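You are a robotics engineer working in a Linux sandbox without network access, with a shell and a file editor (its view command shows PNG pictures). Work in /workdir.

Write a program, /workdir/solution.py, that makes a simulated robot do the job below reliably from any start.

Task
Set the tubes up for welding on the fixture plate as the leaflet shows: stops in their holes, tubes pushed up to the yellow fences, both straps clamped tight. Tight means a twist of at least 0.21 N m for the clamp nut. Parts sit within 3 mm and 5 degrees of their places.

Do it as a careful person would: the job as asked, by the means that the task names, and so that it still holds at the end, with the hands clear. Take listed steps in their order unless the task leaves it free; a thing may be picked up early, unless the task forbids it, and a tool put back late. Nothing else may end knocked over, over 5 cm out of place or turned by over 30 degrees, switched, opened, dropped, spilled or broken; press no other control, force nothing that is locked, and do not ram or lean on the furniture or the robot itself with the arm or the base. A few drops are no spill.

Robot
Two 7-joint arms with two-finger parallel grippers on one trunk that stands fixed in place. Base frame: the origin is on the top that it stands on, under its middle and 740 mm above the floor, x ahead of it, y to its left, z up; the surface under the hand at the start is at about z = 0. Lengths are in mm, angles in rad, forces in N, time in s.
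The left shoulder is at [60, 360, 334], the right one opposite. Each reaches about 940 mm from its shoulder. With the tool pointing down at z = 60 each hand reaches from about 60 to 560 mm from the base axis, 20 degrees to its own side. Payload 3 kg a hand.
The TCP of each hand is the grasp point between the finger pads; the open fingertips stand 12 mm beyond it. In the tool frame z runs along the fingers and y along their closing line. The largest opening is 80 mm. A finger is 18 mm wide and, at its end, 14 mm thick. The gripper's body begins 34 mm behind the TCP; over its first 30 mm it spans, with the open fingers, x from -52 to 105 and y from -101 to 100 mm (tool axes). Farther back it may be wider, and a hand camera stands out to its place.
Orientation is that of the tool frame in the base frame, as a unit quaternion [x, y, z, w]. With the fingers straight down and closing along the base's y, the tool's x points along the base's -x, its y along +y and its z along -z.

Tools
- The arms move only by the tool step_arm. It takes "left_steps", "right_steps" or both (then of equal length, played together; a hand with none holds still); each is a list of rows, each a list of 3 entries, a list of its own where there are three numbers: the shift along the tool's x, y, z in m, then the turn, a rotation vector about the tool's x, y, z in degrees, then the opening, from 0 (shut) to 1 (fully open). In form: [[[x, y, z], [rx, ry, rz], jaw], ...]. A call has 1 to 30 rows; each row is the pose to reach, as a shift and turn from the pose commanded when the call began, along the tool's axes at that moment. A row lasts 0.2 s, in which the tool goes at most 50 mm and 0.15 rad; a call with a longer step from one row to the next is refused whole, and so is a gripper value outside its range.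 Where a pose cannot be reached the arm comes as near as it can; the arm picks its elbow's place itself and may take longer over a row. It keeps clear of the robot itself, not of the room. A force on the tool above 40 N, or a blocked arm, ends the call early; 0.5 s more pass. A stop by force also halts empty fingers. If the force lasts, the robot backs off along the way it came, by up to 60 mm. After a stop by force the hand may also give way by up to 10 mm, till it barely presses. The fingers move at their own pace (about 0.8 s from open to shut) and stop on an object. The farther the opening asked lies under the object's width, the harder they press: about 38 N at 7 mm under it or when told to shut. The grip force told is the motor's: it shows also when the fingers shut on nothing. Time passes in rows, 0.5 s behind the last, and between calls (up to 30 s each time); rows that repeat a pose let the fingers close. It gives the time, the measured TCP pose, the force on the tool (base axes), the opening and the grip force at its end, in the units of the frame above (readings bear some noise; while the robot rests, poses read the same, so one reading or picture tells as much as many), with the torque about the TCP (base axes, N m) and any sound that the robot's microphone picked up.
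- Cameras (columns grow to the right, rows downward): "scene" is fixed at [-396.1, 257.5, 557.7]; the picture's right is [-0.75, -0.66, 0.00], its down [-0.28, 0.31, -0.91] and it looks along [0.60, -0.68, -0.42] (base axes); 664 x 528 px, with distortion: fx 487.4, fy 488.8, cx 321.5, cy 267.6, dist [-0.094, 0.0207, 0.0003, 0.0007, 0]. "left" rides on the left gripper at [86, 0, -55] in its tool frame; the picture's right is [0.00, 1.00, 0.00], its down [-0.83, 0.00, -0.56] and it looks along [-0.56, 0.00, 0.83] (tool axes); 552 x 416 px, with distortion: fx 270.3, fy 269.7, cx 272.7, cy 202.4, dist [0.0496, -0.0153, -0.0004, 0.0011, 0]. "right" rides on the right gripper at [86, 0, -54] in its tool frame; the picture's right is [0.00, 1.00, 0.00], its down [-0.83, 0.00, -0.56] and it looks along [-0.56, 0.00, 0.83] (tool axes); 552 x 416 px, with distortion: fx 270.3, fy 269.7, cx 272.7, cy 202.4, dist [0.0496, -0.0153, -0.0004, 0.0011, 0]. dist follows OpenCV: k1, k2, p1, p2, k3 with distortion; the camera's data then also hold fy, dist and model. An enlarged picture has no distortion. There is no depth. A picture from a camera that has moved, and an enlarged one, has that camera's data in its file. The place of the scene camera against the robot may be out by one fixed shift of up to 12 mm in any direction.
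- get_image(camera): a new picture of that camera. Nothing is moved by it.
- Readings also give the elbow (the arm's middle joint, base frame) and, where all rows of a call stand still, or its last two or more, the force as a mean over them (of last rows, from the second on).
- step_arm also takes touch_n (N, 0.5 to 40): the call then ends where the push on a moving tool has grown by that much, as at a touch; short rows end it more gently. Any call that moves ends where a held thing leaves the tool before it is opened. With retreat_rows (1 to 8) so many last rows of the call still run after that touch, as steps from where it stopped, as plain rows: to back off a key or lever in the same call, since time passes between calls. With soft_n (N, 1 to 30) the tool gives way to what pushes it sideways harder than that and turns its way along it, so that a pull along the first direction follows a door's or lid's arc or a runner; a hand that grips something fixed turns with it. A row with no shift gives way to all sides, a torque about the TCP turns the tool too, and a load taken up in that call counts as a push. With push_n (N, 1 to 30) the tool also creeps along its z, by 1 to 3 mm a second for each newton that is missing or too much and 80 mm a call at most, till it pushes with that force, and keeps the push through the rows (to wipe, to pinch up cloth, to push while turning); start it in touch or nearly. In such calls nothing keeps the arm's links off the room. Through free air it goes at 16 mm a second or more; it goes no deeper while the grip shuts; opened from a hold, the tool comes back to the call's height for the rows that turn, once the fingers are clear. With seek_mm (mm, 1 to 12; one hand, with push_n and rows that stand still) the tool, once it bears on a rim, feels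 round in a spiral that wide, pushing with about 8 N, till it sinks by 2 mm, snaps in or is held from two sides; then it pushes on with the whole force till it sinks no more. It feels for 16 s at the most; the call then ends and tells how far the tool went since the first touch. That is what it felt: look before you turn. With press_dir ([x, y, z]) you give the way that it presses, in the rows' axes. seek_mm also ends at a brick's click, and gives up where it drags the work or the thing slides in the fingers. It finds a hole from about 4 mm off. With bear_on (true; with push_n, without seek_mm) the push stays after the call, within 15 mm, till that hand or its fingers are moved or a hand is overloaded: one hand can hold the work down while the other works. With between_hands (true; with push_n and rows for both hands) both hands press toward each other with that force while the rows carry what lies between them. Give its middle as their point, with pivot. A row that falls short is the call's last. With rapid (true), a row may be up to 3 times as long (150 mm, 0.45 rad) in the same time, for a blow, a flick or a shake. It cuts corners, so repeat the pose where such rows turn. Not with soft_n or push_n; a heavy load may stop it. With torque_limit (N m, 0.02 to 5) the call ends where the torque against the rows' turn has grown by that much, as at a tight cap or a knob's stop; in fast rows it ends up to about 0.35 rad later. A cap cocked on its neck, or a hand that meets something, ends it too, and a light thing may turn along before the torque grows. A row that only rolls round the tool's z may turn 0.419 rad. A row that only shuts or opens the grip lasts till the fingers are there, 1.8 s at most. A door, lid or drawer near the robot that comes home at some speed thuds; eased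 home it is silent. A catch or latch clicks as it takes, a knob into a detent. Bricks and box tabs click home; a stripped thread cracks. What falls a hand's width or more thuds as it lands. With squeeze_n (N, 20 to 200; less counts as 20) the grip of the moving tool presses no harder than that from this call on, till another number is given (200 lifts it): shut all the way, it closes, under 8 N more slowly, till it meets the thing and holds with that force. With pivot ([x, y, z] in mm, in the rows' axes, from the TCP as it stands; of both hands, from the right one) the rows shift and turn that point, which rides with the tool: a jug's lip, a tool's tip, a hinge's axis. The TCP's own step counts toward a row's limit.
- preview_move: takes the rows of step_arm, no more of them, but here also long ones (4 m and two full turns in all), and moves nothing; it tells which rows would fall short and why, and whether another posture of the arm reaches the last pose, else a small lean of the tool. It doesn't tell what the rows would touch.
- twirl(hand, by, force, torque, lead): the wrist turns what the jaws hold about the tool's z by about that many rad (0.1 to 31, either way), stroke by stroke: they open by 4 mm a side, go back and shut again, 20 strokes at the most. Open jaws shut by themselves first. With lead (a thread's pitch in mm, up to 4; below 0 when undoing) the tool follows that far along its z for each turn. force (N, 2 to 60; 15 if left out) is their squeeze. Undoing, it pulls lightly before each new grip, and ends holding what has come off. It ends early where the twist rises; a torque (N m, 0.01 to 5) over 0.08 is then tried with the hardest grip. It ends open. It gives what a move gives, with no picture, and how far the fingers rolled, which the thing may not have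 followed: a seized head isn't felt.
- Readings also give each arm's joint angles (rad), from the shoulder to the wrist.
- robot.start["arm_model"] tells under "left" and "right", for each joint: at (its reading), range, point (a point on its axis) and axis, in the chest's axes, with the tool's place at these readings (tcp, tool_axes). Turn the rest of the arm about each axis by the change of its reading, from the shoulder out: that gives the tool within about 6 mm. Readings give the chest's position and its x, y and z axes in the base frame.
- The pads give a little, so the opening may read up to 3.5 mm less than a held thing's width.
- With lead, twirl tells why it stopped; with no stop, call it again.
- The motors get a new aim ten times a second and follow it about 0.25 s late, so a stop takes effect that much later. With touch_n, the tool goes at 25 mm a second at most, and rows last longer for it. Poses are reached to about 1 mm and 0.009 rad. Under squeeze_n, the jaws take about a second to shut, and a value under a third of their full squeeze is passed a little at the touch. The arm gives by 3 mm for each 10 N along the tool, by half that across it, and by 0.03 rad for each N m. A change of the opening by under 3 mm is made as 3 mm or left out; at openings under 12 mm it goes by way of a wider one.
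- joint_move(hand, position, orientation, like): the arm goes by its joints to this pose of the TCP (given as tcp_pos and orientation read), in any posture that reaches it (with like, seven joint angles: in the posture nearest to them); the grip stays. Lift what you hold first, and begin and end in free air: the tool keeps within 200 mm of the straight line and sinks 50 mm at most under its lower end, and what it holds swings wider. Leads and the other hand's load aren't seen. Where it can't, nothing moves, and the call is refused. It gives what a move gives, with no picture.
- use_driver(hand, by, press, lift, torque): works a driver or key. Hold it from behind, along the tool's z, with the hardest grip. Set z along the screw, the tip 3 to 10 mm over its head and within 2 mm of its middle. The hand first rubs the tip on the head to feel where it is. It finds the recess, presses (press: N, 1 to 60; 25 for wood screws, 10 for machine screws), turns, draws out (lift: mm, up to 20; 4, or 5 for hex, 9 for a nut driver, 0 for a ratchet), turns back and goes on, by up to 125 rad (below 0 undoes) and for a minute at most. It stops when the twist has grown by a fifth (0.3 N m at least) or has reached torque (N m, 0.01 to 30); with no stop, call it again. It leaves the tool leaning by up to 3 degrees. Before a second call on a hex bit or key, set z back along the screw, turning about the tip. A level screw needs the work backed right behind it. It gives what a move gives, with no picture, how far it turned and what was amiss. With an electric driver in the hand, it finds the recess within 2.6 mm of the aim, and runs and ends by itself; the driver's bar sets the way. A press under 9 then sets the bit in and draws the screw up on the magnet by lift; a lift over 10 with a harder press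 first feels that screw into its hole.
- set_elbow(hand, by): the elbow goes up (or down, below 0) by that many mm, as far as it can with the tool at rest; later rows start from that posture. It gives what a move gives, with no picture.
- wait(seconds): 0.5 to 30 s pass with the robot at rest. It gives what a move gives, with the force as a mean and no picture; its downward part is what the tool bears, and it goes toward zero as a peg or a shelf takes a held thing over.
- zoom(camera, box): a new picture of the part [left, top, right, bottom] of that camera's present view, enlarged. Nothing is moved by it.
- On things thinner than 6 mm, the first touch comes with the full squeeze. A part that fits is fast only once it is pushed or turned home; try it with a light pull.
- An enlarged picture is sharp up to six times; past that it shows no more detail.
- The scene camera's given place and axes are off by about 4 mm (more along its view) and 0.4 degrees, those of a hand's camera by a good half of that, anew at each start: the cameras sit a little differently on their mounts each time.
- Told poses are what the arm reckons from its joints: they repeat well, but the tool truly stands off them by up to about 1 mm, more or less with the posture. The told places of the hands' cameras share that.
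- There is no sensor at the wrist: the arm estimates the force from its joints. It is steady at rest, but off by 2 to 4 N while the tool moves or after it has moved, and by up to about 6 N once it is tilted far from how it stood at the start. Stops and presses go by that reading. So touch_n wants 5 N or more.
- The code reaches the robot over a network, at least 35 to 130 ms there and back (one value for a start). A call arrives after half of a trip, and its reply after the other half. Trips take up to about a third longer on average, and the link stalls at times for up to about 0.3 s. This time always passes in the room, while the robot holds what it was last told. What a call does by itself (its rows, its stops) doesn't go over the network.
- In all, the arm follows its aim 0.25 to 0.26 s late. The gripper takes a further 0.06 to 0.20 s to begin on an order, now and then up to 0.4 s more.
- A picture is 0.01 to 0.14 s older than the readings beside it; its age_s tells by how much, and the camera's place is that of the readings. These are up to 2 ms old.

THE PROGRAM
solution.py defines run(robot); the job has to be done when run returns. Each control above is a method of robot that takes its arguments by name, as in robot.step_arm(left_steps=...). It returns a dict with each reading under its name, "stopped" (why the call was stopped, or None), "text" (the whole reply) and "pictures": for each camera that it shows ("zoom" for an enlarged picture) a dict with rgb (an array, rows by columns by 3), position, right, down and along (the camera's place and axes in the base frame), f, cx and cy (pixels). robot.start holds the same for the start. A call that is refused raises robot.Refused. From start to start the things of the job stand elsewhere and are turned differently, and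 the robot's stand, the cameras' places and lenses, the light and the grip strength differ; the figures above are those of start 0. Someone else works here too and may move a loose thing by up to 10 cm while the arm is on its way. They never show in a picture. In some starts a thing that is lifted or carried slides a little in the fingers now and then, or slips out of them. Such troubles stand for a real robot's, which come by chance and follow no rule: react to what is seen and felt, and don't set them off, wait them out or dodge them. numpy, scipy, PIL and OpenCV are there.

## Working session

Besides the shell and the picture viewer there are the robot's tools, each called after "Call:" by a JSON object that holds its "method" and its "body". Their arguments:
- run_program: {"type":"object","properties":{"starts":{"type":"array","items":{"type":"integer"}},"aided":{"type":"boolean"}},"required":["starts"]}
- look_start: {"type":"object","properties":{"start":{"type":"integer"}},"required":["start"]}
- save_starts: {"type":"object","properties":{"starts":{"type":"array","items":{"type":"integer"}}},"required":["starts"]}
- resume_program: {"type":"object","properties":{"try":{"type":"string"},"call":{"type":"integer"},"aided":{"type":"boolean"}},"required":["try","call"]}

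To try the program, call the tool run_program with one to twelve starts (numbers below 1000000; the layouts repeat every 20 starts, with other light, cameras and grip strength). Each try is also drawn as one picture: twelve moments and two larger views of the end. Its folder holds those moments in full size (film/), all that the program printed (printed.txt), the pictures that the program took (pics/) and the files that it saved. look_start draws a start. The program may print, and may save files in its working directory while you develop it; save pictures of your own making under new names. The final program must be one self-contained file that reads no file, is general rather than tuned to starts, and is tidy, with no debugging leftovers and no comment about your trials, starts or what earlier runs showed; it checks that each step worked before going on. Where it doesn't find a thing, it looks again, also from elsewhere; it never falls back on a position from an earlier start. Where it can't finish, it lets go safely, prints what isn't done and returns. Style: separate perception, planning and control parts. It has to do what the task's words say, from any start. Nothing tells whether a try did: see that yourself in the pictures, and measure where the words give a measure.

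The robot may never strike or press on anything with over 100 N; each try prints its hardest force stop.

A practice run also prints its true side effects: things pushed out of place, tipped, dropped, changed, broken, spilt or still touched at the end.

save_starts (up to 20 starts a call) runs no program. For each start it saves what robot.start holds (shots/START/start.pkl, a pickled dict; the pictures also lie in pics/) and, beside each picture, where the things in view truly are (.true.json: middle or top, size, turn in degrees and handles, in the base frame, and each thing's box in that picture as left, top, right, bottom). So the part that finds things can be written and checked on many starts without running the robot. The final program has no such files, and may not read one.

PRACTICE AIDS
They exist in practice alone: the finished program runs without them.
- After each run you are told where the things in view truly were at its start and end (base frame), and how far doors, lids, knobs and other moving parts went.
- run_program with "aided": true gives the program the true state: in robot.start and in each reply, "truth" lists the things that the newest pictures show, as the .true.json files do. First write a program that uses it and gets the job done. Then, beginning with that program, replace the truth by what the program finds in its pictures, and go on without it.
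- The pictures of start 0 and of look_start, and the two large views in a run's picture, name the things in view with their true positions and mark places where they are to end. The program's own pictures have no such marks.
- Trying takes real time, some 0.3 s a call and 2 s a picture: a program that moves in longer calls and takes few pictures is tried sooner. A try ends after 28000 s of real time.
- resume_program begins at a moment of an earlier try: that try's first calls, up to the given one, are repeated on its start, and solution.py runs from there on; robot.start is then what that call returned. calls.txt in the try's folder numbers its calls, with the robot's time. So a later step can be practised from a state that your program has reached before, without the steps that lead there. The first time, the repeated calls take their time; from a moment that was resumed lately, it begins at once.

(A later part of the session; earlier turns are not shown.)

Call:
{"method": "run_program", "body": {"starts": [240,241,242,245,247,249,251,253,257,278,279,263]}}

```text
start 240: the program ran to its end; ended at 1360 s after 702 calls; force stops 0; side effects: none; picture: runs/053_start240/film.png
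truly, at the start (base frame, mm): long tube middle [454.0, -92.0, 13.0], turned 9.0 degrees; long tube middle [318.0, -186.0, 13.0], turned 1.0 degrees; short tube middle [404.0, -257.0, 13.0], turned -177.0 degrees; short tube middle [515.0, -806.0, 13.0], turned 179.0 degrees; round stop middle [87.0, -527.0, 17.0], turned -150.0 degrees; round stop middle [168.0, -803.0, 17.0], turned -122.0 degrees; round stop middle [37.0, -731.0, 17.0], turned -91.0 degrees; round stop middle [163.0, -556.0, 17.0], turned -136.0 degrees; round stop middle [93.0, -780.0, 17.0], turned 41.0 degrees; round stop middle [68.0, -592.0, 17.0], turned -51.0 degrees; clamp strap middle [458.0, -704.0, 6.0], turned -85.0 degrees; clamp strap middle [415.0, -752.0, 6.0], turned -92.0 degrees; clamp nut middle [491.0, -436.0, 6.0], turned -119.0 degrees; clamp nut middle [472.0, -543.0, 6.0], turned 152.0 degrees; rubber glide middle [486.0, -6.0, 6.0], turned -90.0 degrees; rubber glide middle [486.0, 66.0, 6.0], turned -90.0 degrees
truly, at the end (base frame, mm): long tube middle [390.0, -465.0, 33.0], turned -90.0 degrees; long tube middle [241.0, -465.0, 33.0], turned 90.0 degrees; short tube middle [316.0, -440.0, 33.0], turned 0.0 degrees; short tube middle [316.0, -340.0, 33.0], turned 180.0 degrees; short tube middle [316.0, -590.0, 33.0], turned 0.0 degrees; round stop middle [315.0, -615.0, 26.0], turned -75.0 degrees; round stop middle [315.0, -415.0, 26.0], turned 24.0 degrees; round stop middle [215.0, -365.0, 26.0], turned 44.0 degrees; round stop middle [315.0, -565.0, 26.0], turned 74.0 degrees; round stop middle [215.0, -565.0, 26.0], turned 41.0 degrees; round stop middle [315.0, -465.0, 26.0], turned 96.0 degrees; clamp strap middle [315.0, -515.0, 51.0], turned 90.0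 degrees; clamp strap middle [315.0, -365.0, 51.0], turned 90.0 degrees; clamp nut middle [315.0, -365.0, 63.0], turned 98.0 degrees; clamp nut middle [315.0, -515.0, 63.0], turned 90.0 degrees; stop block middle [260.0, -765.0, 9.0], turned -90.0 degrees
The tubes are set up and both straps are clamped.

start 241: the program ran to its end; ended at 1453 s after 761 calls; force stops 0; side effects: none; picture: runs/053_start241/film.png
truly, at the start (base frame, mm): long tube middle [525.0, -3.0, 13.0], turned -178.0 degrees; long tube middle [365.0, -60.0, 13.0], turned 0.0 degrees; short tube middle [184.0, -111.0, 13.0], turned -179.0 degrees; short tube middle [371.0, -148.0, 13.0], turned -24.0 degrees; short tube middle [398.0, -722.0, 13.0], turned -36.0 degrees; round stop middle [381.0, -640.0, 17.0], turned 90.0 degrees; round stop middle [291.0, -769.0, 17.0], turned 176.0 degrees; round stop middle [475.0, -364.0, 17.0], turned 6.0 degrees; round stop middle [340.0, -574.0, 12.0], turned 2.0 degrees; clamp strap middle [425.0, -601.0, 6.0], turned -89.0 degrees; clamp strap middle [502.0, -648.0, 6.0], turned -89.0 degrees; clamp nut middle [464.0, -277.0, 6.0], turned -140.0 degrees; clamp nut middle [471.0, -506.0, 6.0], turned 43.0 degrees; stop block middle [260.0, -665.0, 9.0], turned -90.0 degrees; rubber glide middle [486.0, 94.0, 6.0], turned -90.0 degrees; welding leaflet middle [632.0, -348.0, 133.0], turned -89.0 degrees
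truly, at the end (base frame, mm): long tube middle [241.0, -365.0, 33.0], turned -90.0 degrees; long tube middle [390.0, -365.0, 33.0], turned -90.0 degrees; short tube middle [316.0, -339.0, 33.0], turned 180.0 degrees; short tube middle [316.0, -240.0, 33.0], turned 180.0 degrees; short tube middle [316.0, -489.0, 33.0], turned 180.0 degrees; round stop middle [215.0, -465.0, 26.0], turned 0.0 degrees; round stop middle [315.0, -315.0, 26.0], turned 147.0 degrees; round stop middle [315.0, -465.0, 26.0], turned -49.0 degrees; round stop middle [215.0, -265.0, 26.0], turned -115.0 degrees; round stop middle [315.0, -515.0, 26.0], turned -119.0 degrees; round stop middle [315.0, -365.0, 26.0], turned -48.0 degrees; clamp strap middle [315.0, -265.0, 51.0], turned -90.0 degrees; clamp strap middle [314.0, -415.0, 51.0], turned -90.0 degrees; clamp nut middle [315.0, -265.0, 63.0], turned 146.0 degrees; clamp nut middle [315.0, -415.0, 63.0], turned 28.0 degrees; stop block middle [260.0, -665.0, 9.0], turned -90.0 degrees
The tubes are set up and both straps are clamped.

start 242: the program ran to its end; ended at 1429 s after 750 calls; force stops 0; side effects: none; picture: runs/053_start242/film.png
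truly, at the start (base frame, mm): long tube middle [398.0, 6.0, 13.0], turned -172.0 degrees; long tube middle [372.0, -67.0, 13.0], turned -1.0 degrees; short tube middle [381.0, -138.0, 13.0], turned 23.0 degrees; short tube middle [474.0, -362.0, 13.0], turned 75.0 degrees; short tube middle [99.0, -694.0, 13.0], turned 82.0 degrees; round stop middle [347.0, -645.0, 17.0], turned -121.0 degrees; round stop middle [421.0, -598.0, 17.0], turned -136.0 degrees; round stop middle [341.0, -706.0, 17.0], turned -163.0 degrees; round stop middle [368.0, -578.0, 17.0], turned 43.0 degrees; round stop middle [164.0, -726.0, 17.0], turned 57.0 degrees; round stop middle [131.0, -444.0, 17.0], turned 119.0 degrees; clamp strap middle [414.0, -768.0, 6.0], turned -90.0 degrees; clamp strap middle [571.0, -646.0, 6.0], turned -93.0 degrees; clamp nut middle [469.0, -586.0, 6.0], turned -179.0 degrees; clamp nut middle [487.0, -503.0, 6.0], turned -128.0 degrees; stop block middle [260.0, -665.0, 9.0], turned -90.0 degrees
truly, at the end (base frame, mm): long tube middle [241.0, -365.0, 33.0], turned -90.0 degrees; long tube middle [390.0, -365.0, 33.0], turned -90.0 degrees; short tube middle [316.0, -240.0, 33.0], turned 0.0 degrees; short tube middle [316.0, -489.0, 33.0], turned 180.0 degrees; short tube middle [316.0, -340.0, 33.0], turned 0.0 degrees; round stop middle [215.0, -465.0, 26.0], turned 149.0 degrees; round stop middle [315.0, -315.0, 26.0], turned -106.0 degrees; round stop middle [315.0, -465.0, 26.0], turned -103.0 degrees; round stop middle [215.0, -265.0, 26.0], turned -137.0 degrees; round stop middle [315.0, -365.0, 26.0], turned 163.0 degrees; round stop middle [315.0, -515.0, 26.0], turned 29.0 degrees; clamp strap middle [315.0, -415.0, 51.0], turned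 -90.0 degrees; clamp strap middle [315.0, -265.0, 51.0], turned 90.0 degrees; clamp nut middle [315.0, -415.0, 63.0], turned -5.0 degrees; clamp nut middle [315.0, -265.0, 63.0], turned 151.0 degrees; stop block middle [260.0, -665.0, 9.0], turned -90.0 degrees
The tubes are set up and both straps are clamped.

start 245: the program ran to its end; ended at 1513 s after 828 calls; force stops 0; side effects: none; picture: runs/053_start245/film.png
truly, at the start (base frame, mm): long tube middle [383.0, 13.0, 13.0], turned -10.0 degrees; long tube middle [358.0, -63.0, 13.0], turned -1.0 degrees; short tube middle [238.0, -151.0, 13.0], turned -134.0 degrees; short tube middle [475.0, -175.0, 13.0], turned 97.0 degrees; short tube middle [485.0, -751.0, 13.0], turned -12.0 degrees; round stop middle [419.0, -557.0, 17.0], turned 118.0 degrees; round stop middle [388.0, -687.0, 17.0], turned -84.0 degrees; round stop middle [364.0, -755.0, 17.0], turned -86.0 degrees; round stop middle [502.0, -364.0, 17.0], turned 5.0 degrees; clamp strap middle [423.0, -602.0, 6.0], turned -91.0 degrees; clamp strap middle [417.0, -647.0, 6.0], turned -90.0 degrees; clamp nut middle [479.0, -534.0, 6.0], turned 158.0 degrees; clamp nut middle [488.0, -287.0, 6.0], turned 33.0 degrees; stop block middle [260.0, -665.0, 9.0], turned -90.0 degrees; welding leaflet middle [639.0, -357.0, 133.0], turned -92.0 degrees; rubber glide middle [486.0, 94.0, 6.0], turned -90.0 degrees
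truly, at the end (base frame, mm): long tube middle [241.0, -365.0, 33.0], turned 90.0 degrees; long tube middle [390.0, -366.0, 33.0], turned 90.0 degrees; short tube middle [316.0, -340.0, 33.0], turned -180.0 degrees; short tube middle [316.0, -240.0, 33.0], turned 0.0 degrees; short tube middle [316.0, -489.0, 33.0], turned 180.0 degrees; round stop middle [215.0, -265.0, 26.0], turned -107.0 degrees; round stop middle [315.0, -365.0, 26.0], turned -100.0 degrees; round stop middle [315.0, -515.0, 26.0], turned 49.0 degrees; round stop middle [215.0, -465.0, 26.0], turned -145.0 degrees; round stop middle [315.0, -315.0, 26.0], turned 35.0 degrees; round stop middle [315.0, -465.0, 26.0], turned -149.0 degrees; clamp strap middle [315.0, -414.0, 51.0], turned -90.0 degrees; clamp strap middle [315.0, -265.0, 51.0], turned -90.0 degrees; clamp nut middle [315.0, -415.0, 63.0], turned 168.0 degrees; clamp nut middle [315.0, -265.0, 63.0], turned -43.0 degrees; stop block middle [260.0, -665.0, 9.0], turned -90.0 degrees
The tubes are set up and both straps are clamped.

start 247: the program ran to its end; ended at 1428 s after 742 calls; force stops 1, the hardest at 40 N; side effects: none; picture: runs/053_start247/film.png
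truly, at the start (base frame, mm): long tube middle [503.0, -107.0, 13.0], turned 5.0 degrees; long tube middle [512.0, -182.0, 13.0], turned -2.0 degrees; short tube middle [207.0, -166.0, 13.0], turned 67.0 degrees; short tube middle [331.0, -258.0, 13.0], turned 3.0 degrees; short tube middle [405.0, -820.0, 13.0], turned 0.0 degrees; round stop middle [173.0, -469.0, 17.0], turned -62.0 degrees; round stop middle [145.0, -665.0, 17.0], turned -79.0 degrees; round stop middle [398.0, -868.0, 17.0], turned -49.0 degrees; round stop middle [127.0, -572.0, 17.0], turned -104.0 degrees; round stop middle [349.0, -754.0, 17.0], turned -69.0 degrees; round stop middle [67.0, -673.0, 17.0], turned -101.0 degrees; clamp strap middle [418.0, -665.0, 6.0], turned -86.0 degrees; clamp strap middle [520.0, -758.0, 6.0], turned -85.0 degrees; clamp nut middle [475.0, -535.0, 6.0], turned -29.0 degrees; clamp nut middle [479.0, -461.0, 6.0], turned 23.0 degrees; rubber glide middle [486.0, -6.0, 6.0], turned -90.0 degrees
truly, at the end (base frame, mm): long tube middle [241.0, -465.0, 33.0], turned -90.0 degrees; long tube middle [390.0, -465.0, 33.0], turned 90.0 degrees; short tube middle [316.0, -340.0, 33.0], turned 0.0 degrees; short tube middle [316.0, -439.0, 33.0], turned 0.0 degrees; short tube middle [316.0, -589.0, 33.0], turned 180.0 degrees; round stop middle [315.0, -565.0, 26.0], turned -2.0 degrees; round stop middle [315.0, -415.0, 26.0], turned -63.0 degrees; round stop middle [315.0, -615.0, 26.0], turned 101.0 degrees; round stop middle [315.0, -465.0, 26.0], turned -45.0 degrees; round stop middle [215.0, -565.0, 26.0], turned -84.0 degrees; round stop middle [215.0, -365.0, 26.0], turned 4.0 degrees; clamp strap middle [315.0, -514.0, 51.0], turned 90.0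 degrees; clamp strap middle [315.0, -366.0, 51.0], turned -90.0 degrees; clamp nut middle [315.0, -515.0, 63.0], turned -93.0 degrees; clamp nut middle [315.0, -365.0, 63.0], turned 83.0 degrees; stop block middle [260.0, -765.0, 9.0], turned -90.0 degrees
Looking again: the short tube at (405, -770) is no longer there.
The tubes are set up and both straps are clamped.

start 249: the program ran to its end; ended at 1306 s after 683 calls; force stops 0; side effects: none; picture: runs/053_start249/film.png
truly, at the start (base frame, mm): long tube middle [557.0, -107.0, 13.0], turned 180.0 degrees; long tube middle [370.0, -154.0, 13.0], turned -1.0 degrees; short tube middle [468.0, -286.0, 13.0], turned 89.0 degrees; short tube middle [68.0, -589.0, 13.0], turned -111.0 degrees; round stop middle [165.0, -483.0, 17.0], turned 49.0 degrees; round stop middle [81.0, -729.0, 17.0], turned 127.0 degrees; round stop middle [23.0, -763.0, 17.0], turned -98.0 degrees; round stop middle [106.0, -461.0, 17.0], turned -175.0 degrees; round stop middle [448.0, -754.0, 17.0], turned -128.0 degrees; round stop middle [206.0, -658.0, 17.0], turned 21.0 degrees; clamp strap middle [558.0, -759.0, 6.0], turned -46.0 degrees; clamp strap middle [439.0, -654.0, 6.0], turned -88.0 degrees; clamp nut middle [363.0, -771.0, 6.0], turned -110.0 degrees; clamp nut middle [497.0, -608.0, 6.0], turned 85.0 degrees; stop block middle [260.0, -765.0, 9.0], turned -90.0 degrees; rubber glide middle [486.0, -6.0, 6.0], turned -90.0 degrees
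truly, at the end (base frame, mm): long tube middle [241.0, -465.0, 33.0], turned -90.0 degrees; long tube middle [390.0, -465.0, 33.0], turned 90.0 degrees; short tube middle [316.0, -590.0, 33.0], turned 0.0 degrees; short tube middle [316.0, -340.0, 33.0], turned 180.0 degrees; short tube middle [316.0, -440.0, 33.0], turned 0.0 degrees; round stop middle [315.0, -565.0, 26.0], turned -85.0 degrees; round stop middle [215.0, -365.0, 26.0], turned -98.0 degrees; round stop middle [215.0, -565.0, 26.0], turned -97.0 degrees; round stop middle [315.0, -615.0, 26.0], turned 124.0 degrees; round stop middle [315.0, -465.0, 26.0], turned 143.0 degrees; round stop middle [315.0, -415.0, 26.0], turned -39.0 degrees; clamp strap middle [315.0, -364.0, 51.0], turned 90.0 degrees; clamp strap middle [316.0, -515.0, 51.0], turned -90.0 degrees; clamp nut middle [315.0, -515.0, 63.0], turned -109.0 degrees; clamp nut middle [315.0, -365.0, 63.0], turned -56.0 degrees; stop block middle [260.0, -765.0, 9.0], turned -90.0 degrees
The tubes are set up and both straps are clamped.

start 251: the program ran to its end; ended at 1508 s after 774 calls; force stops 0; side effects: none; picture: runs/053_start251/film.png
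truly, at the start (base frame, mm): long tube middle [419.0, -76.0, 13.0], turned -1.0 degrees; long tube middle [323.0, -143.0, 13.0], turned 7.0 degrees; short tube middle [230.0, -246.0, 13.0], turned -158.0 degrees; short tube middle [455.0, -244.0, 13.0], turned -10.0 degrees; short tube middle [428.0, -836.0, 13.0], turned 155.0 degrees; round stop middle [144.0, -550.0, 17.0], turned 4.0 degrees; round stop middle [44.0, -823.0, 17.0], turned 82.0 degrees; round stop middle [270.0, -878.0, 17.0], turned 127.0 degrees; round stop middle [465.0, -484.0, 17.0], turned -138.0 degrees; round stop middle [518.0, -543.0, 17.0], turned 116.0 degrees; round stop middle [502.0, -615.0, 17.0], turned -118.0 degrees; clamp strap middle [81.0, -654.0, 6.0], turned -10.0 degrees; clamp strap middle [425.0, -756.0, 6.0], turned -90.0 degrees; clamp nut middle [478.0, -329.0, 6.0], turned -18.0 degrees; clamp nut middle [548.0, -716.0, 6.0], turned 30.0 degrees; stop block middle [260.0, -765.0, 9.0], turned -90.0 degrees
truly, at the end (base frame, mm): long tube middle [241.0, -465.0, 33.0], turned -90.0 degrees; long tube middle [390.0, -465.0, 33.0], turned 90.0 degrees; short tube middle [316.0, -440.0, 33.0], turned 180.0 degrees; short tube middle [316.0, -340.0, 33.0], turned 0.0 degrees; short tube middle [316.0, -590.0, 33.0], turned 0.0 degrees; round stop middle [315.0, -565.0, 26.0], turned 64.0 degrees; round stop middle [315.0, -465.0, 26.0], turned -158.0 degrees; round stop middle [315.0, -615.0, 26.0], turned -113.0 degrees; round stop middle [215.0, -365.0, 26.0], turned -2.0 degrees; round stop middle [215.0, -565.0, 26.0], turned 116.0 degrees; round stop middle [315.0, -415.0, 26.0], turned -51.0 degrees; clamp strap middle [315.0, -515.0, 51.0], turned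 90.0 degrees; clamp strap middle [315.0, -364.0, 51.0], turned -90.0 degrees; clamp nut middle [315.0, -365.0, 63.0], turned 60.0 degrees; clamp nut middle [315.0, -515.0, 63.0], turned -47.0 degrees; stop block middle [260.0, -765.0, 9.0], turned -90.0 degrees
Looking again: the long tube is not in the fingers.
Looking again: the short tube at (454, -241) is no longer there.
The tubes are set up and both straps are clamped.

start 253: the program ran to its end; ended at 1344 s after 718 calls; force stops 0; side effects: none; picture: runs/053_start253/film.png
truly, at the start (base frame, mm): long tube middle [410.0, -93.0, 13.0], turned -177.0 degrees; long tube middle [331.0, -152.0, 13.0], turned 3.0 degrees; short tube middle [210.0, -234.0, 13.0], turned -165.0 degrees; short tube middle [468.0, -215.0, 13.0], turned -178.0 degrees; short tube middle [459.0, -813.0, 13.0], turned 1.0 degrees; round stop middle [164.0, -547.0, 17.0], turned -134.0 degrees; round stop middle [349.0, -833.0, 17.0], turned 28.0 degrees; round stop middle [497.0, -561.0, 17.0], turned -9.0 degrees; round stop middle [569.0, -852.0, 17.0], turned -17.0 degrees; round stop middle [407.0, -875.0, 17.0], turned -52.0 degrees; clamp strap middle [450.0, -710.0, 6.0], turned -92.0 degrees; clamp strap middle [464.0, -756.0, 6.0], turned -88.0 degrees; clamp nut middle [476.0, -662.0, 6.0], turned 80.0 degrees; clamp nut middle [503.0, -409.0, 6.0], turned 9.0 degrees; rubber glide middle [414.0, -6.0, 6.0], turned -90.0 degrees; welding leaflet middle [639.0, -465.0, 133.0], turned -90.0 degrees
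truly, at the end (base frame, mm): long tube middle [241.0, -465.0, 33.0], turned 90.0 degrees; long tube middle [390.0, -465.0, 33.0], turned 90.0 degrees; short tube middle [316.0, -439.0, 33.0], turned 180.0 degrees; short tube middle [316.0, -340.0, 33.0], turned 0.0 degrees; short tube middle [316.0, -589.0, 33.0], turned 180.0 degrees; round stop middle [215.0, -365.0, 26.0], turned 166.0 degrees; round stop middle [315.0, -465.0, 26.0], turned 147.0 degrees; round stop middle [215.0, -565.0, 26.0], turned -61.0 degrees; round stop middle [315.0, -415.0, 26.0], turned 21.0 degrees; round stop middle [315.0, -565.0, 26.0], turned 101.0 degrees; round stop middle [315.0, -615.0, 26.0], turned 84.0 degrees; clamp strap middle [316.0, -515.0, 51.0], turned 90.0 degrees; clamp strap middle [314.0, -365.0, 51.0], turned -90.0 degrees; clamp nut middle [315.0, -515.0, 63.0], turned -100.0 degrees; clamp nut middle [315.0, -365.0, 63.0], turned 83.0 degrees; stop block middle [260.0, -765.0, 9.0], turned -90.0 degrees
The tubes are set up and both straps are clamped.

start 257: the program ran to its end; ended at 1617 s after 810 calls; force stops 0; side effects: none; picture: runs/053_start257/film.png
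truly, at the start (base frame, mm): long tube middle [347.0, -69.0, 13.0], turned -2.0 degrees; long tube middle [275.0, -159.0, 13.0], turned 0.0 degrees; short tube middle [476.0, -416.0, 13.0], turned -112.0 degrees; short tube middle [323.0, -248.0, 13.0], turned -47.0 degrees; short tube middle [424.0, -806.0, 13.0], turned -2.0 degrees; round stop middle [368.0, -875.0, 17.0], turned 176.0 degrees; round stop middle [471.0, -656.0, 17.0], turned -114.0 degrees; round stop middle [177.0, -678.0, 17.0], turned -34.0 degrees; round stop middle [613.0, -806.0, 17.0], turned 143.0 degrees; round stop middle [225.0, -876.0, 17.0], turned 139.0 degrees; round stop middle [122.0, -566.0, 17.0], turned 19.0 degrees; clamp strap middle [425.0, -700.0, 6.0], turned -90.0 degrees; clamp strap middle [420.0, -752.0, 6.0], turned -81.0 degrees; clamp nut middle [458.0, -534.0, 6.0], turned 93.0 degrees; clamp nut middle [473.0, -583.0, 6.0], turned -98.0 degrees; rubber glide middle [486.0, -6.0, 6.0], turned -90.0 degrees
truly, at the end (base frame, mm): long tube middle [390.0, -465.0, 33.0], turned -90.0 degrees; long tube middle [241.0, -465.0, 33.0], turned -90.0 degrees; short tube middle [316.0, -440.0, 33.0], turned 0.0 degrees; short tube middle [316.0, -340.0, 33.0], turned 0.0 degrees; short tube middle [316.0, -590.0, 33.0], turned 180.0 degrees; round stop middle [315.0, -565.0, 26.0], turned -64.0 degrees; round stop middle [215.0, -565.0, 26.0], turned -129.0 degrees; round stop middle [215.0, -365.0, 26.0], turned 86.0 degrees; round stop middle [315.0, -465.0, 26.0], turned -127.0 degrees; round stop middle [315.0, -615.0, 26.0], turned -87.0 degrees; round stop middle [315.0, -415.0, 26.0], turned 79.0 degrees; clamp strap middle [316.0, -515.0, 51.0], turned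 90.0 degrees; clamp strap middle [315.0, -365.0, 51.0], turned -90.0 degrees; clamp nut middle [315.0, -515.0, 63.0], turned -70.0 degrees; clamp nut middle [315.0, -365.0, 63.0], turned -10.0 degrees; stop block middle [260.0, -765.0, 9.0], turned -90.0 degrees
Looking again: the strap is not in the fingers.
The tubes are set up and both straps are clamped.

start 278: the program ran to its end; ended at 1873 s after 965 calls; force stops 1, the hardest at 40 N; side effects: none; picture: runs/053_start278/film.png
truly, at the start (base frame, mm): long tube middle [374.0, 4.0, 13.0], turned 1.0 degrees; long tube middle [294.0, -54.0, 13.0], turned 0.0 degrees; short tube middle [237.0, -153.0, 13.0], turned -157.0 degrees; short tube middle [423.0, -328.0, 13.0], turned -109.0 degrees; short tube middle [352.0, -716.0, 13.0], turned -1.0 degrees; round stop middle [411.0, -512.0, 17.0], turned -92.0 degrees; round stop middle [345.0, -581.0, 12.0], turned -1.0 degrees; round stop middle [400.0, -557.0, 17.0], turned 22.0 degrees; round stop middle [369.0, -656.0, 17.0], turned -157.0 degrees; round stop middle [296.0, -595.0, 17.0], turned -54.0 degrees; clamp strap middle [443.0, -603.0, 6.0], turned 91.0 degrees; clamp strap middle [430.0, -761.0, 6.0], turned -89.0 degrees; clamp nut middle [438.0, -177.0, 6.0], turned 94.0 degrees; clamp nut middle [438.0, -438.0, 6.0], turned -103.0 degrees; welding leaflet middle [580.0, -356.0, 133.0], turned -93.0 degrees; rubber glide middle [436.0, 94.0, 6.0], turned -90.0 degrees
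truly, at the end (base frame, mm): long tube middle [191.0, -365.0, 33.0], turned 90.0 degrees; long tube middle [340.0, -365.0, 33.0], turned 90.0 degrees; short tube middle [266.0, -240.0, 33.0], turned 180.0 degrees; short tube middle [266.0, -340.0, 33.0], turned 0.0 degrees; short tube middle [266.0, -490.0, 33.0], turned -180.0 degrees; round stop middle [165.0, -465.0, 26.0], turned -17.0 degrees; round stop middle [265.0, -515.0, 26.0], turned 128.0 degrees; round stop middle [165.0, -265.0, 26.0], turned -141.0 degrees; round stop middle [265.0, -365.0, 26.0], turned -54.0 degrees; round stop middle [265.0, -465.0, 26.0], turned 127.0 degrees; round stop middle [265.0, -315.0, 26.0], turned 35.0 degrees; clamp strap middle [264.0, -265.0, 51.0], turned -90.0 degrees; clamp strap middle [265.0, -415.0, 51.0], turned -89.0 degrees; clamp nut middle [265.0, -415.0, 63.0], turned 84.0 degrees; clamp nut middle [265.0, -265.0, 63.0], turned -16.0 degrees; stop block middle [210.0, -665.0, 9.0], turned -90.0 degrees
Looking again: the stop is not in the fingers.
Looking again: the short tube is not in the fingers.
The tubes are set up and both straps are clamped.

start 279: the program ran to its end; ended at 2028 s after 873 calls; force stops 0; side effects: none; picture: runs/053_start279/film.png
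truly, at the start (base frame, mm): long tube middle [469.0, -81.0, 13.0], turned 0.0 degrees; long tube middle [231.0, -180.0, 13.0], turned -15.0 degrees; short tube middle [293.0, -270.0, 13.0], turned 5.0 degrees; short tube middle [446.0, -225.0, 13.0], turned 8.0 degrees; short tube middle [394.0, -848.0, 13.0], turned 165.0 degrees; round stop middle [270.0, -661.0, 17.0], turned -70.0 degrees; round stop middle [137.0, -619.0, 17.0], turned -23.0 degrees; round stop middle [210.0, -877.0, 17.0], turned -74.0 degrees; round stop middle [143.0, -435.0, 12.0], turned 93.0 degrees; round stop middle [623.0, -782.0, 17.0], turned -128.0 degrees; round stop middle [137.0, -794.0, 17.0], turned -163.0 degrees; clamp strap middle [423.0, -688.0, 6.0], turned -95.0 degrees; clamp strap middle [462.0, -760.0, 6.0], turned -87.0 degrees; clamp nut middle [475.0, -449.0, 6.0], turned -176.0 degrees; clamp nut middle [458.0, -526.0, 6.0], turned 73.0 degrees; stop block middle [260.0, -765.0, 9.0], turned -90.0 degrees
truly, at the end (base frame, mm): long tube middle [241.0, -465.0, 33.0], turned -90.0 degrees; long tube middle [390.0, -465.0, 33.0], turned -90.0 degrees; short tube middle [316.0, -440.0, 33.0], turned 0.0 degrees; short tube middle [316.0, -340.0, 33.0], turned 180.0 degrees; short tube middle [316.0, -589.0, 33.0], turned 0.0 degrees; round stop middle [215.0, -365.0, 26.0], turned -24.0 degrees; round stop middle [315.0, -415.0, 26.0], turned 7.0 degrees; round stop middle [315.0, -565.0, 26.0], turned 31.0 degrees; round stop middle [315.0, -615.0, 26.0], turned 19.0 degrees; round stop middle [315.0, -465.0, 26.0], turned -141.0 degrees; clamp strap middle [315.0, -365.0, 51.0], turned -90.0 degrees; clamp strap middle [291.0, -714.0, 30.0], turned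 90.0 degrees; clamp nut middle [475.0, -449.0, 6.0], turned -176.0 degrees; clamp nut middle [458.0, -526.0, 6.0], turned 73.0 degrees; knurled foot middle [259.0, -6.0, 24.0], turned -90.0 degrees; knurled foot middle [259.0, 66.0, 24.0], turned -90.0 degrees
Looking again: the strap is not in the fingers.
Looking again: the short tube is not in the fingers.
Looking again: no loose strap is to be seen.
Looking again: no loose strap is to be seen.
Looking again: no loose strap is to be seen.
Looking again: no loose strap is to be seen.
Looking again: no loose strap is to be seen.
Looking again: no loose strap is to be seen.
Looking again: no loose strap is to be seen.
Looking again: no loose strap is to be seen.
Looking again: no loose strap is to be seen.
Looking again: no loose strap is to be seen.
The job is not finished: the attempts with the strap have run out.
Not done: put in (strap), check (strap), put in (nut), tighten (nut), put in (nut), tighten (nut), check (nut).

start 263: the program ran to its end; ended at 2042 s after 1027 calls; force stops 1, the hardest at 40 N; side effects: none; picture: runs/053_start263/film.png
truly, at the start (base frame, mm): long tube middle [443.0, 79.0, 13.0], turned -2.0 degrees; long tube middle [472.0, -50.0, 13.0], turned -7.0 degrees; short tube middle [158.0, -92.0, 13.0], turned -14.0 degrees; short tube middle [493.0, -260.0, 13.0], turned 69.0 degrees; short tube middle [370.0, -725.0, 13.0], turned -176.0 degrees; round stop middle [450.0, -452.0, 17.0], turned 46.0 degrees; clamp strap middle [439.0, -554.0, 6.0], turned -91.0 degrees; clamp strap middle [411.0, -603.0, 6.0], turned -89.0 degrees; clamp nut middle [490.0, -681.0, 6.0], turned 6.0 degrees; clamp nut middle [506.0, -503.0, 6.0], turned 158.0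 degrees; welding leaflet middle [645.0, -382.0, 133.0], turned -89.0 degrees; rubber glide middle [486.0, 144.0, 6.0], turned -90.0 degrees; rubber glide middle [414.0, 144.0, 6.0], turned -90.0 degrees; rubber glide middle [486.0, 216.0, 6.0], turned -90.0 degrees; knurled foot middle [331.0, 144.0, 24.0], turned -90.0 degrees; rubber glide middle [414.0, 216.0, 6.0], turned -90.0 degrees
truly, at the end (base frame, mm): long tube middle [241.0, -315.0, 33.0], turned -90.0 degrees; long tube middle [390.0, -316.0, 33.0], turned 90.0 degrees; short tube middle [316.0, -190.0, 33.0], turned -180.0 degrees; short tube middle [316.0, -290.0, 33.0], turned 180.0 degrees; short tube middle [316.0, -440.0, 33.0], turned 0.0 degrees; round stop middle [215.0, -215.0, 26.0], turned -101.0 degrees; round stop middle [315.0, -315.0, 26.0], turned 85.0 degrees; round stop middle [315.0, -265.0, 26.0], turned -107.0 degrees; round stop middle [215.0, -415.0, 26.0], turned 3.0 degrees; round stop middle [315.0, -415.0, 26.0], turned 75.0 degrees; round stop middle [315.0, -465.0, 26.0], turned 110.0 degrees; clamp strap middle [316.0, -365.0, 51.0], turned -90.0 degrees; clamp strap middle [314.0, -215.0, 51.0], turned -90.0 degrees; clamp nut middle [315.0, -365.0, 63.0], turned 153.0 degrees; clamp nut middle [315.0, -215.0, 63.0], turned -113.0 degrees; stop block middle [260.0, -615.0, 9.0], turned -90.0 degrees
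The tubes are set up and both straps are clamped.
```

```bash
cd /workdir && export OMP_NUM_THREADS=1; grep -n "PRINT\|stock\|== put\|freeing\|pick the strap" runs/053_start279/log.txt | cut -c1-200 | head -44; sed -n 250,456p src/35_survey.py
```

```text
1:  45 stock v12 68s [6, 2, 3, 2, 2] plate [ 364.72 -365.22   20.04] clutter []
2:  45 == put_in stop [-150.     0.    11.5] ck1
10:  98 == put_in stop [-150.  -200.    11.5] ck2
18: 131 == put_in stop [-50.  -50.   11.5] ck3
27: 156 == put_in stop [ -50.  -100.    11.5] ck4
37: 190 == put_in stop [ -50.  -200.    11.5] ck5
51: 227 == put_in stop [ -50.  -250.    11.5] ck6
52: 227 freeing the stop at (136, -435) Raking the stop at (136, -435) 3s
67: 322 stock v31 17s [1, 2, 3, 2, 2] plate [ 364.72 -365.22   20.04] clutter []
68: 322 freeing the stop at (136, -557) Transfer the stop at (136, -557) 5s
85: 401 == put_in long tube [ 25.5 -99.5  12.5] ck7
109: 478 == put_in long tube [-123.5  -99.5   12.5] ck8
133: 568 == put_in short tube [-49.   25.5  12.5] ck9
143: 609 == put_in short tube [-49.  -75.   12.5] ck10
153: 640 == put_in short tube [ -49.  -225.    12.5] ck11
154: 640 freeing the strap at (461, -761) Transfer the strap at (461, -761) 1s
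155: 640 freeing the short tube at (393, -847) Transfer the strap at (461, -761) 2s
156: 640 pick the strap at (461, -761) cost 0.0 0.5 0.3 (461,-761,14.0 y2 p0) -> (92,-648,14.0 y90 p0) open 38.0 38.0
161: 664 PRINT Looking again: the strap is not in the fingers.
163: 686 stock v58 24s [1, 0, 1, 1, 2] plate [ 364.72 -365.22   20.04] clutter [[298.0, -665.0, 24.0]]
165: 727 stock v64 35s [1, 0, 1, 1, 2] plate [ 364.72 -365.22   20.04] clutter [[298.0, -665.0, 24.0]]
166: 727 == put_in stop [ -50.  -250.    11.5] ck12
167: 727 freeing the stop at (277, -597) Transfer the stop at (277, -597) 2s
198: 865 == put_in short tube [ -49.  -225.    12.5] ck13
199: 865 freeing the short tube at (393, -848) Stroke the short tube at (393, -848) 1s
209: 905 PRINT Looking again: the short tube is not in the fingers.
211: 928 stock v83 16s [0, 0, 1, 1, 2] plate [ 364.72 -365.22   20.04] clutter [[300.0, -662.0, 26.0]]
213: 975 stock v89 25s [0, 0, 1, 1, 2] plate [ 364.72 -365.22   20.04] clutter [[300.0, -662.0, 26.0], [-33.0, -656.0, 62.0]]
214: 975 == put_in short tube [ -49.  -225.    12.5] ck14
259:1152 == put_in strap [-50.   0.  31.] ck15
260:1152 pick the strap at (422, -689) cost 0.0 0.3 0.2 (422,-689,14.0 y-4 p0) -> (315,-365,59.0 y0 p0) open 38.0 38.0
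267:1190 == put_in strap [ -50. -150.   31.] ck16
268:1190 PRINT Looking again: no loose strap is to be seen.
270:1222 stock v110 17s [0, 0, 0, 0, 2] plate [ 364.72 -365.22   20.04] clutter [[299.0, -667.0, 24.0], [-32.0, -655.0, 62.0]]
272:1260 stock v116 25s [0, 0, 0, 0, 2] plate [ 364.72 -365.22   20.04] clutter [[299.0, -665.0, 24.0], [-32.0, -655.0, 62.0]]
273:1260 == put_in strap [ -50. -150.   31.] ck17
274:1260 PRINT Looking again: no loose strap is to be seen.
276:1307 stock v122 17s [0, 0, 0, 0, 2] plate [ 364.72 -365.22   20.04] clutter [[299.0, -665.0, 26.0]]
278:1344 stock v128 24s [0, 0, 0, 0, 2] plate [ 364.72 -365.22   20.04] clutter [[298.0, -665.0, 24.0]]
279:1344 == put_in strap [ -50. -150.   31.] ck18
280:1344 PRINT Looking again: no loose strap is to be seen.
282:1388 stock v134 15s [0, 0, 0, 0, 2] plate [ 364.72 -365.22   20.04] clutter [[298.0, -665.0, 24.0]]
284:1425 stock v140 26s [0, 0, 0, 0, 2] plate [ 364.72 -365.22   20.04] clutter [[298.0, -667.0, 24.0]]
285:1425 == put_in strap [ -50. -150.   31.] ck19
    return len(bright) > 0 and np.mean(bright) > 0.3


def find_clutter(views, bench, known):
    """Boxes round whatever else stands on the bench, as high as its outlines allow."""
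    solids, woods = [], [bare_wood(view) for view in views]

    def filled(points):
        strange, wood = np.moveaxis([view.sample(points, layer, wood) for view, layer, wood
                                     in zip(views, unexplained, woods)], 1, 0) > 0.5
        return (strange.sum(0) >= 2) & ~wood.any(0)

    for z in (10, 40, 115):
        unexplained = [(1 - v.colours["wood"]) * v.clear_of(known + solids) for v in views]
        free = on_bench(bench, 6) & ~footprint(known, 3, 10)
        for patch in blobs(filled(map_points(z)) & free, 16):
            centre, size, degrees = cv2.minAreaRect(patch[:, :2].astype(np.float32))
            top = z + 4
            while top < TALLEST and filled(patch[None, ::3][:, :30000] + top * UP).mean() > 0.8:
                top += 4
            solids.append(Solid(Pose((*centre, top / 2), rot_z(np.radians(degrees))),
                                (size[0] / 2 + 5, size[1] / 2 + 5, top / 2)))
    return solids


def rounded(values, radius):
    kernel = disc(2 * radius / CELL).astype(np.float32)
    return cv2.filter2D(values, -1, kernel / kernel.sum())


def likeness(values, kind):
    """For each cell, how well a part of the kind would explain the map there, and its yaw."""
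    length, width = kind.size[:2]
    if kind.is_round:
        inside, around = rounded(values, width / 2 - 2), rounded(values, width / 2 + 10)
        return 1.2 * inside - 0.5 * around, np.zeros(values.shape)
    best, yaws = np.zeros(values.shape, np.float32), np.zeros(values.shape)
    reach = int(length / 2 + 16) // int(CELL)
    grid = CELL * np.stack(np.mgrid[-reach:reach + 1, -reach:reach + 1], -1)
    for yaw in np.arange(0, np.pi, 12 / length):
        along, across = np.moveaxis(np.abs(grid @ rot_z(yaw)[:2, :2]) - kind.half[:2], -1, 0)
        zones = [(along < -2) & (across < -2), (along < 0) & (abs(across - 6) < 3),
                 (across < -2) & (abs(along - 7) < 4)]
        kernel = sum(weight * zone / zone.sum() for weight, zone in zip((1, -0.5, -0.5), zones))
        score = cv2.filter2D(values, -1, kernel.astype(np.float32))
        yaws[score > best], best = yaw, np.maximum(score, best)
    return best, yaws


def guesses(values, kind, floor, least):
    """Poses at which the map suggests a part, the likeliest first."""
    score, yaws = likeness(values, kind)
    peaks = np.argwhere((score > least) & (score >= cv2.dilate(score, disc(9))))
    return [Pose((MAP_X[i], MAP_Y[j], floor + resting_height(kind)), rot_z(yaws[i, j]))
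            for i, j in sorted(peaks, key=lambda cell: -score[tuple(cell)])[:40]]


def overlap(a, b):
    """Whether two parts would take up the same room."""
    def reaches_into(part, other):
        length, width, _ = half = part.kind.half
        core = part.pose(np.outer(np.linspace(-1, 1, 25), (length - width, 0, 0)))
        return any(solid.distance(core).min() < 0.5 * half.min() for solid in other.solids)
    return reaches_into(a, b) or reaches_into(b, a)


def best_views(part, views, solids):
    """The three views that show most of a part, from as high above as may be."""
    points = part.balls[::7, :3] + (part.kind.half[2] + 15) * UP
    return sorted(views, key=lambda view: -unit(view.eye - part.pose.p)[2]
                  - 2 * view.sees(points, solids).mean())[:3]


def fit_aslant(part, views, solids, rises):
    """Fits a part that may sit higher than it should, with one end raised by each of the rises."""
    kind = part.kind
    freedom = (20, 20, 4, 1e-4, 1e-4 if kind.is_round else 0.08, 0.3)
    poses = [part.pose @ Pose((0, 0, abs(rise) / 2), rot_y(np.arcsin(rise / kind.size[0])))
             for rise in rises]
    return [fit_lengthwise(Part(kind, pose, part.seat), views, solids, freedom, 6.0, part.pose.R)
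            for pose in poses]


def is_propped(part, solids):
    """Whether the higher half of a part rests on one of the solids."""
    higher = unit(part.pose.R[:, 0] * part.pose.R[2, 0] + 1e-9)
    points = part.balls[(part.balls[:, :3] - part.pose.p) @ higher > -5, :3]
    return abs(min(solid.distance(points).min() for solid in solids)) < 6


def other_rests(part):
    """The ways in which a part may lie on a level after it has been dropped."""
    if part.kind is STOP:
        axes = [np.eye(3), rot_y(np.pi)] + [lying_axes(k * np.pi / 4) for k in range(8)]
    else:
        rolls = (0, np.pi / 2) if part.kind is STRAP else ()
        axes = [rot_z(part.pose.yaw) @ turn_about(0, roll) for roll in rolls]
    return map(part.turned, axes)


def strayed(bar):
    """Where a long tube on the plate or a strap on its stud may have got to, the nearest first."""
    shifts, swings = (([0], range(-135, 135, 9)) if bar.kind is STRAP
                      else ((0, 9, -9, 18, -18, 28, -28), (0, 11, -11, 22, -22)))
    ways = sorted(itertools.product(shifts, swings), key=lambda way: np.abs(way).sum())
    return [replace(bar, pose=bar.pose @ Pose((0, across, 0), rot_z(swing / bar.kind.half[0])))
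            for across, swing in ways[1:]]


def settle(part, views, solids, reach=6.0):
    """Fits a part as it is taken to lie; one that fits poorly is tried in other ways."""
    near = best_views(part, views, solids)
    fits = [fit_lengthwise(part, near, solids, ON_A_LEVEL, reach)]
    for other in strayed(part) if part.seat and part.kind in (LONG_TUBE, STRAP) else ():
        if fits[-1].match > 0.78:
            break
        fit = fit_lengthwise(other, near, solids, ON_A_LEVEL, reach)
        fits += [fit] if fit.seen > 0.4 else []
    if part.seat is None and fits[0].match < 0.85:
        fits += [fit_part(other, near, solids, ON_A_LEVEL, 8.0)
                 for other in other_rests(fits[0].part)]
        if len(near) > 1 and not part.kind.is_round and part.is_upright:
            level = part.turned(rot_z(part.pose.yaw))
            fits += [replace(fit, match=fit.match - 0.1)
                     for fit in fit_aslant(level, near, solids, (12, -12, 25, -25, 45, -45))
                     if is_propped(fit.part, solids)]
    return max(fits, key=lambda fit: fit.match + 0.08 * fit.part.pose.R[2, 2])


def unseated(part, views, scene):
    """The fit of a part that close views show to be raised out of its seat, or None."""
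    solids = scene.solids(part)
    level, = fit_aslant(part, views, solids, [0])
    if part.kind is STOP:
        lead, raised = 0.22, [fit_part(replace(part, pose=part.pose @ turn @ COCKED_STOP), views,
                                       solids, (5, 5, 4, 0.1, 0.1, 1e-4), 6.0)
                              for turn in STOP.turns[::4]]
    else:
        lead, raised = 0.1, fit_aslant(part, views, solids, (12, -12, 25, -25))
    fit = max([level] + raised, key=lambda fit: fit.match + lead * (fit is level))
    rise = (scene.plate @ part.seat).inverse()(fit.part.ends)[:, 2].max()
    aside = np.hypot(*scene.off_seat(fit.part, part.seat)[:2])
    is_out = rise > 7 or (part.kind is STOP and max(rise, aside) > 2.5)
    return fit if is_out and fit.match > 0.65 and fit.seen > 0.5 else None


def suggested_parts(views, scene, fixed, found, kinds, heights, least):
    """Parts that the colours suggest at some heights above the bench, beside those found."""
    plate_top = footprint(fixture_solids(scene.plate)[:1], 10, 0.1)
    for height in heights:
        floor, on_plate = scene.floor + height, height > 0
        masks = [view.clear_of(fixed, floor) for view in views]
        for kind in kinds:
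            layers = [off_the_plate(view, scene.plate) if on_plate and kind.colour == "steel"
                      else view.colours[kind.colour] for view in views]
            top = floor + (20 if kind is STOP else kind.size[2] - 1)
            values = colour_map(views, masks, layers, top)
            values *= on_bench(scene.bench, -2) & (MAP_Y < scene.plate.p[1] + WORK_WIDTH)
            if not on_plate or kind.is_round:
                values *= plate_top == on_plate
            values *= ~footprint(fixed + [s for p in found for s in p.solids], floor + 8, 1)
            for pose in guesses(values, kind, floor, least):
                if not on_plate or scene.is_on_plate(Part(kind, pose)):
                    yield Part(kind, pose)


def find_parts(views, scene):
    """The loose parts that the views show, at their last known places or elsewhere.

    Where some are missing, fainter hints are followed too, also on top of the set-up.
    """
    found, matches, seated = [], [], [part for part in scene.parts if part.seat is not None]
    fixed = scene.furniture + ROBOT_BASES + [s for part in seated for s in part.solids]

    def missing():
        return [kind for kind in KINDS if sum(p.kind is kind for p in found + seated) < kind.count]

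    def consider(part):
        is_known = part in scene.parts
        if not any(overlap(part, other) for other in found + seated if other.kind is part.kind):
            fit = settle(part, views, fixed + [s for other in found for s in other.solids])
            if (fit.match > (0.45 if is_known and part.kind.is_round else 0.65)
                    and fit.seen > (0.15 if is_known else 0.4)
                    and not (part.kind is STOP and scene.is_sunk(fit.part))
                    and not any(overlap(fit.part, other) for other in found + seated)):
                found.append(fit.part)
                matches.append(fit.match)

    levels = (0, PLATE_HEIGHT, PLATE_HEIGHT + LONG_TUBE.size[2])
    plain = suggested_parts(views, scene, fixed, found, KINDS, levels[:2], 0.6)
    for part in itertools.chain(scene.loose(), plain):
        consider(part)
    for kind in missing():
        for part in suggested_parts(views, scene, fixed, found, [kind], levels, 0.38):
            if kind in missing():
                consider(part)
    ranked = seated + [found[k] for k in np.argsort(matches)[::-1]]
    return [part for kind in KINDS for part in [p for p in ranked if p.kind is kind][:kind.count]
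            if part.seat is None]


def plate_shift(view, scene):
    """By how much the plate's holes lie off their known places, as this posture has it."""
    known, measured = measure_holes(view, scene.plate, scene.solids(), 2.5, 15)
    return np.median(measured - scene.plate(known), 0) if len(known) else np.zeros(3)
```

```bash
cd /workdir && export OMP_NUM_THREADS=1 && python3 tools/dv.py 053_start279 105 106 107 108 109 112
```

```text
(no output)
```

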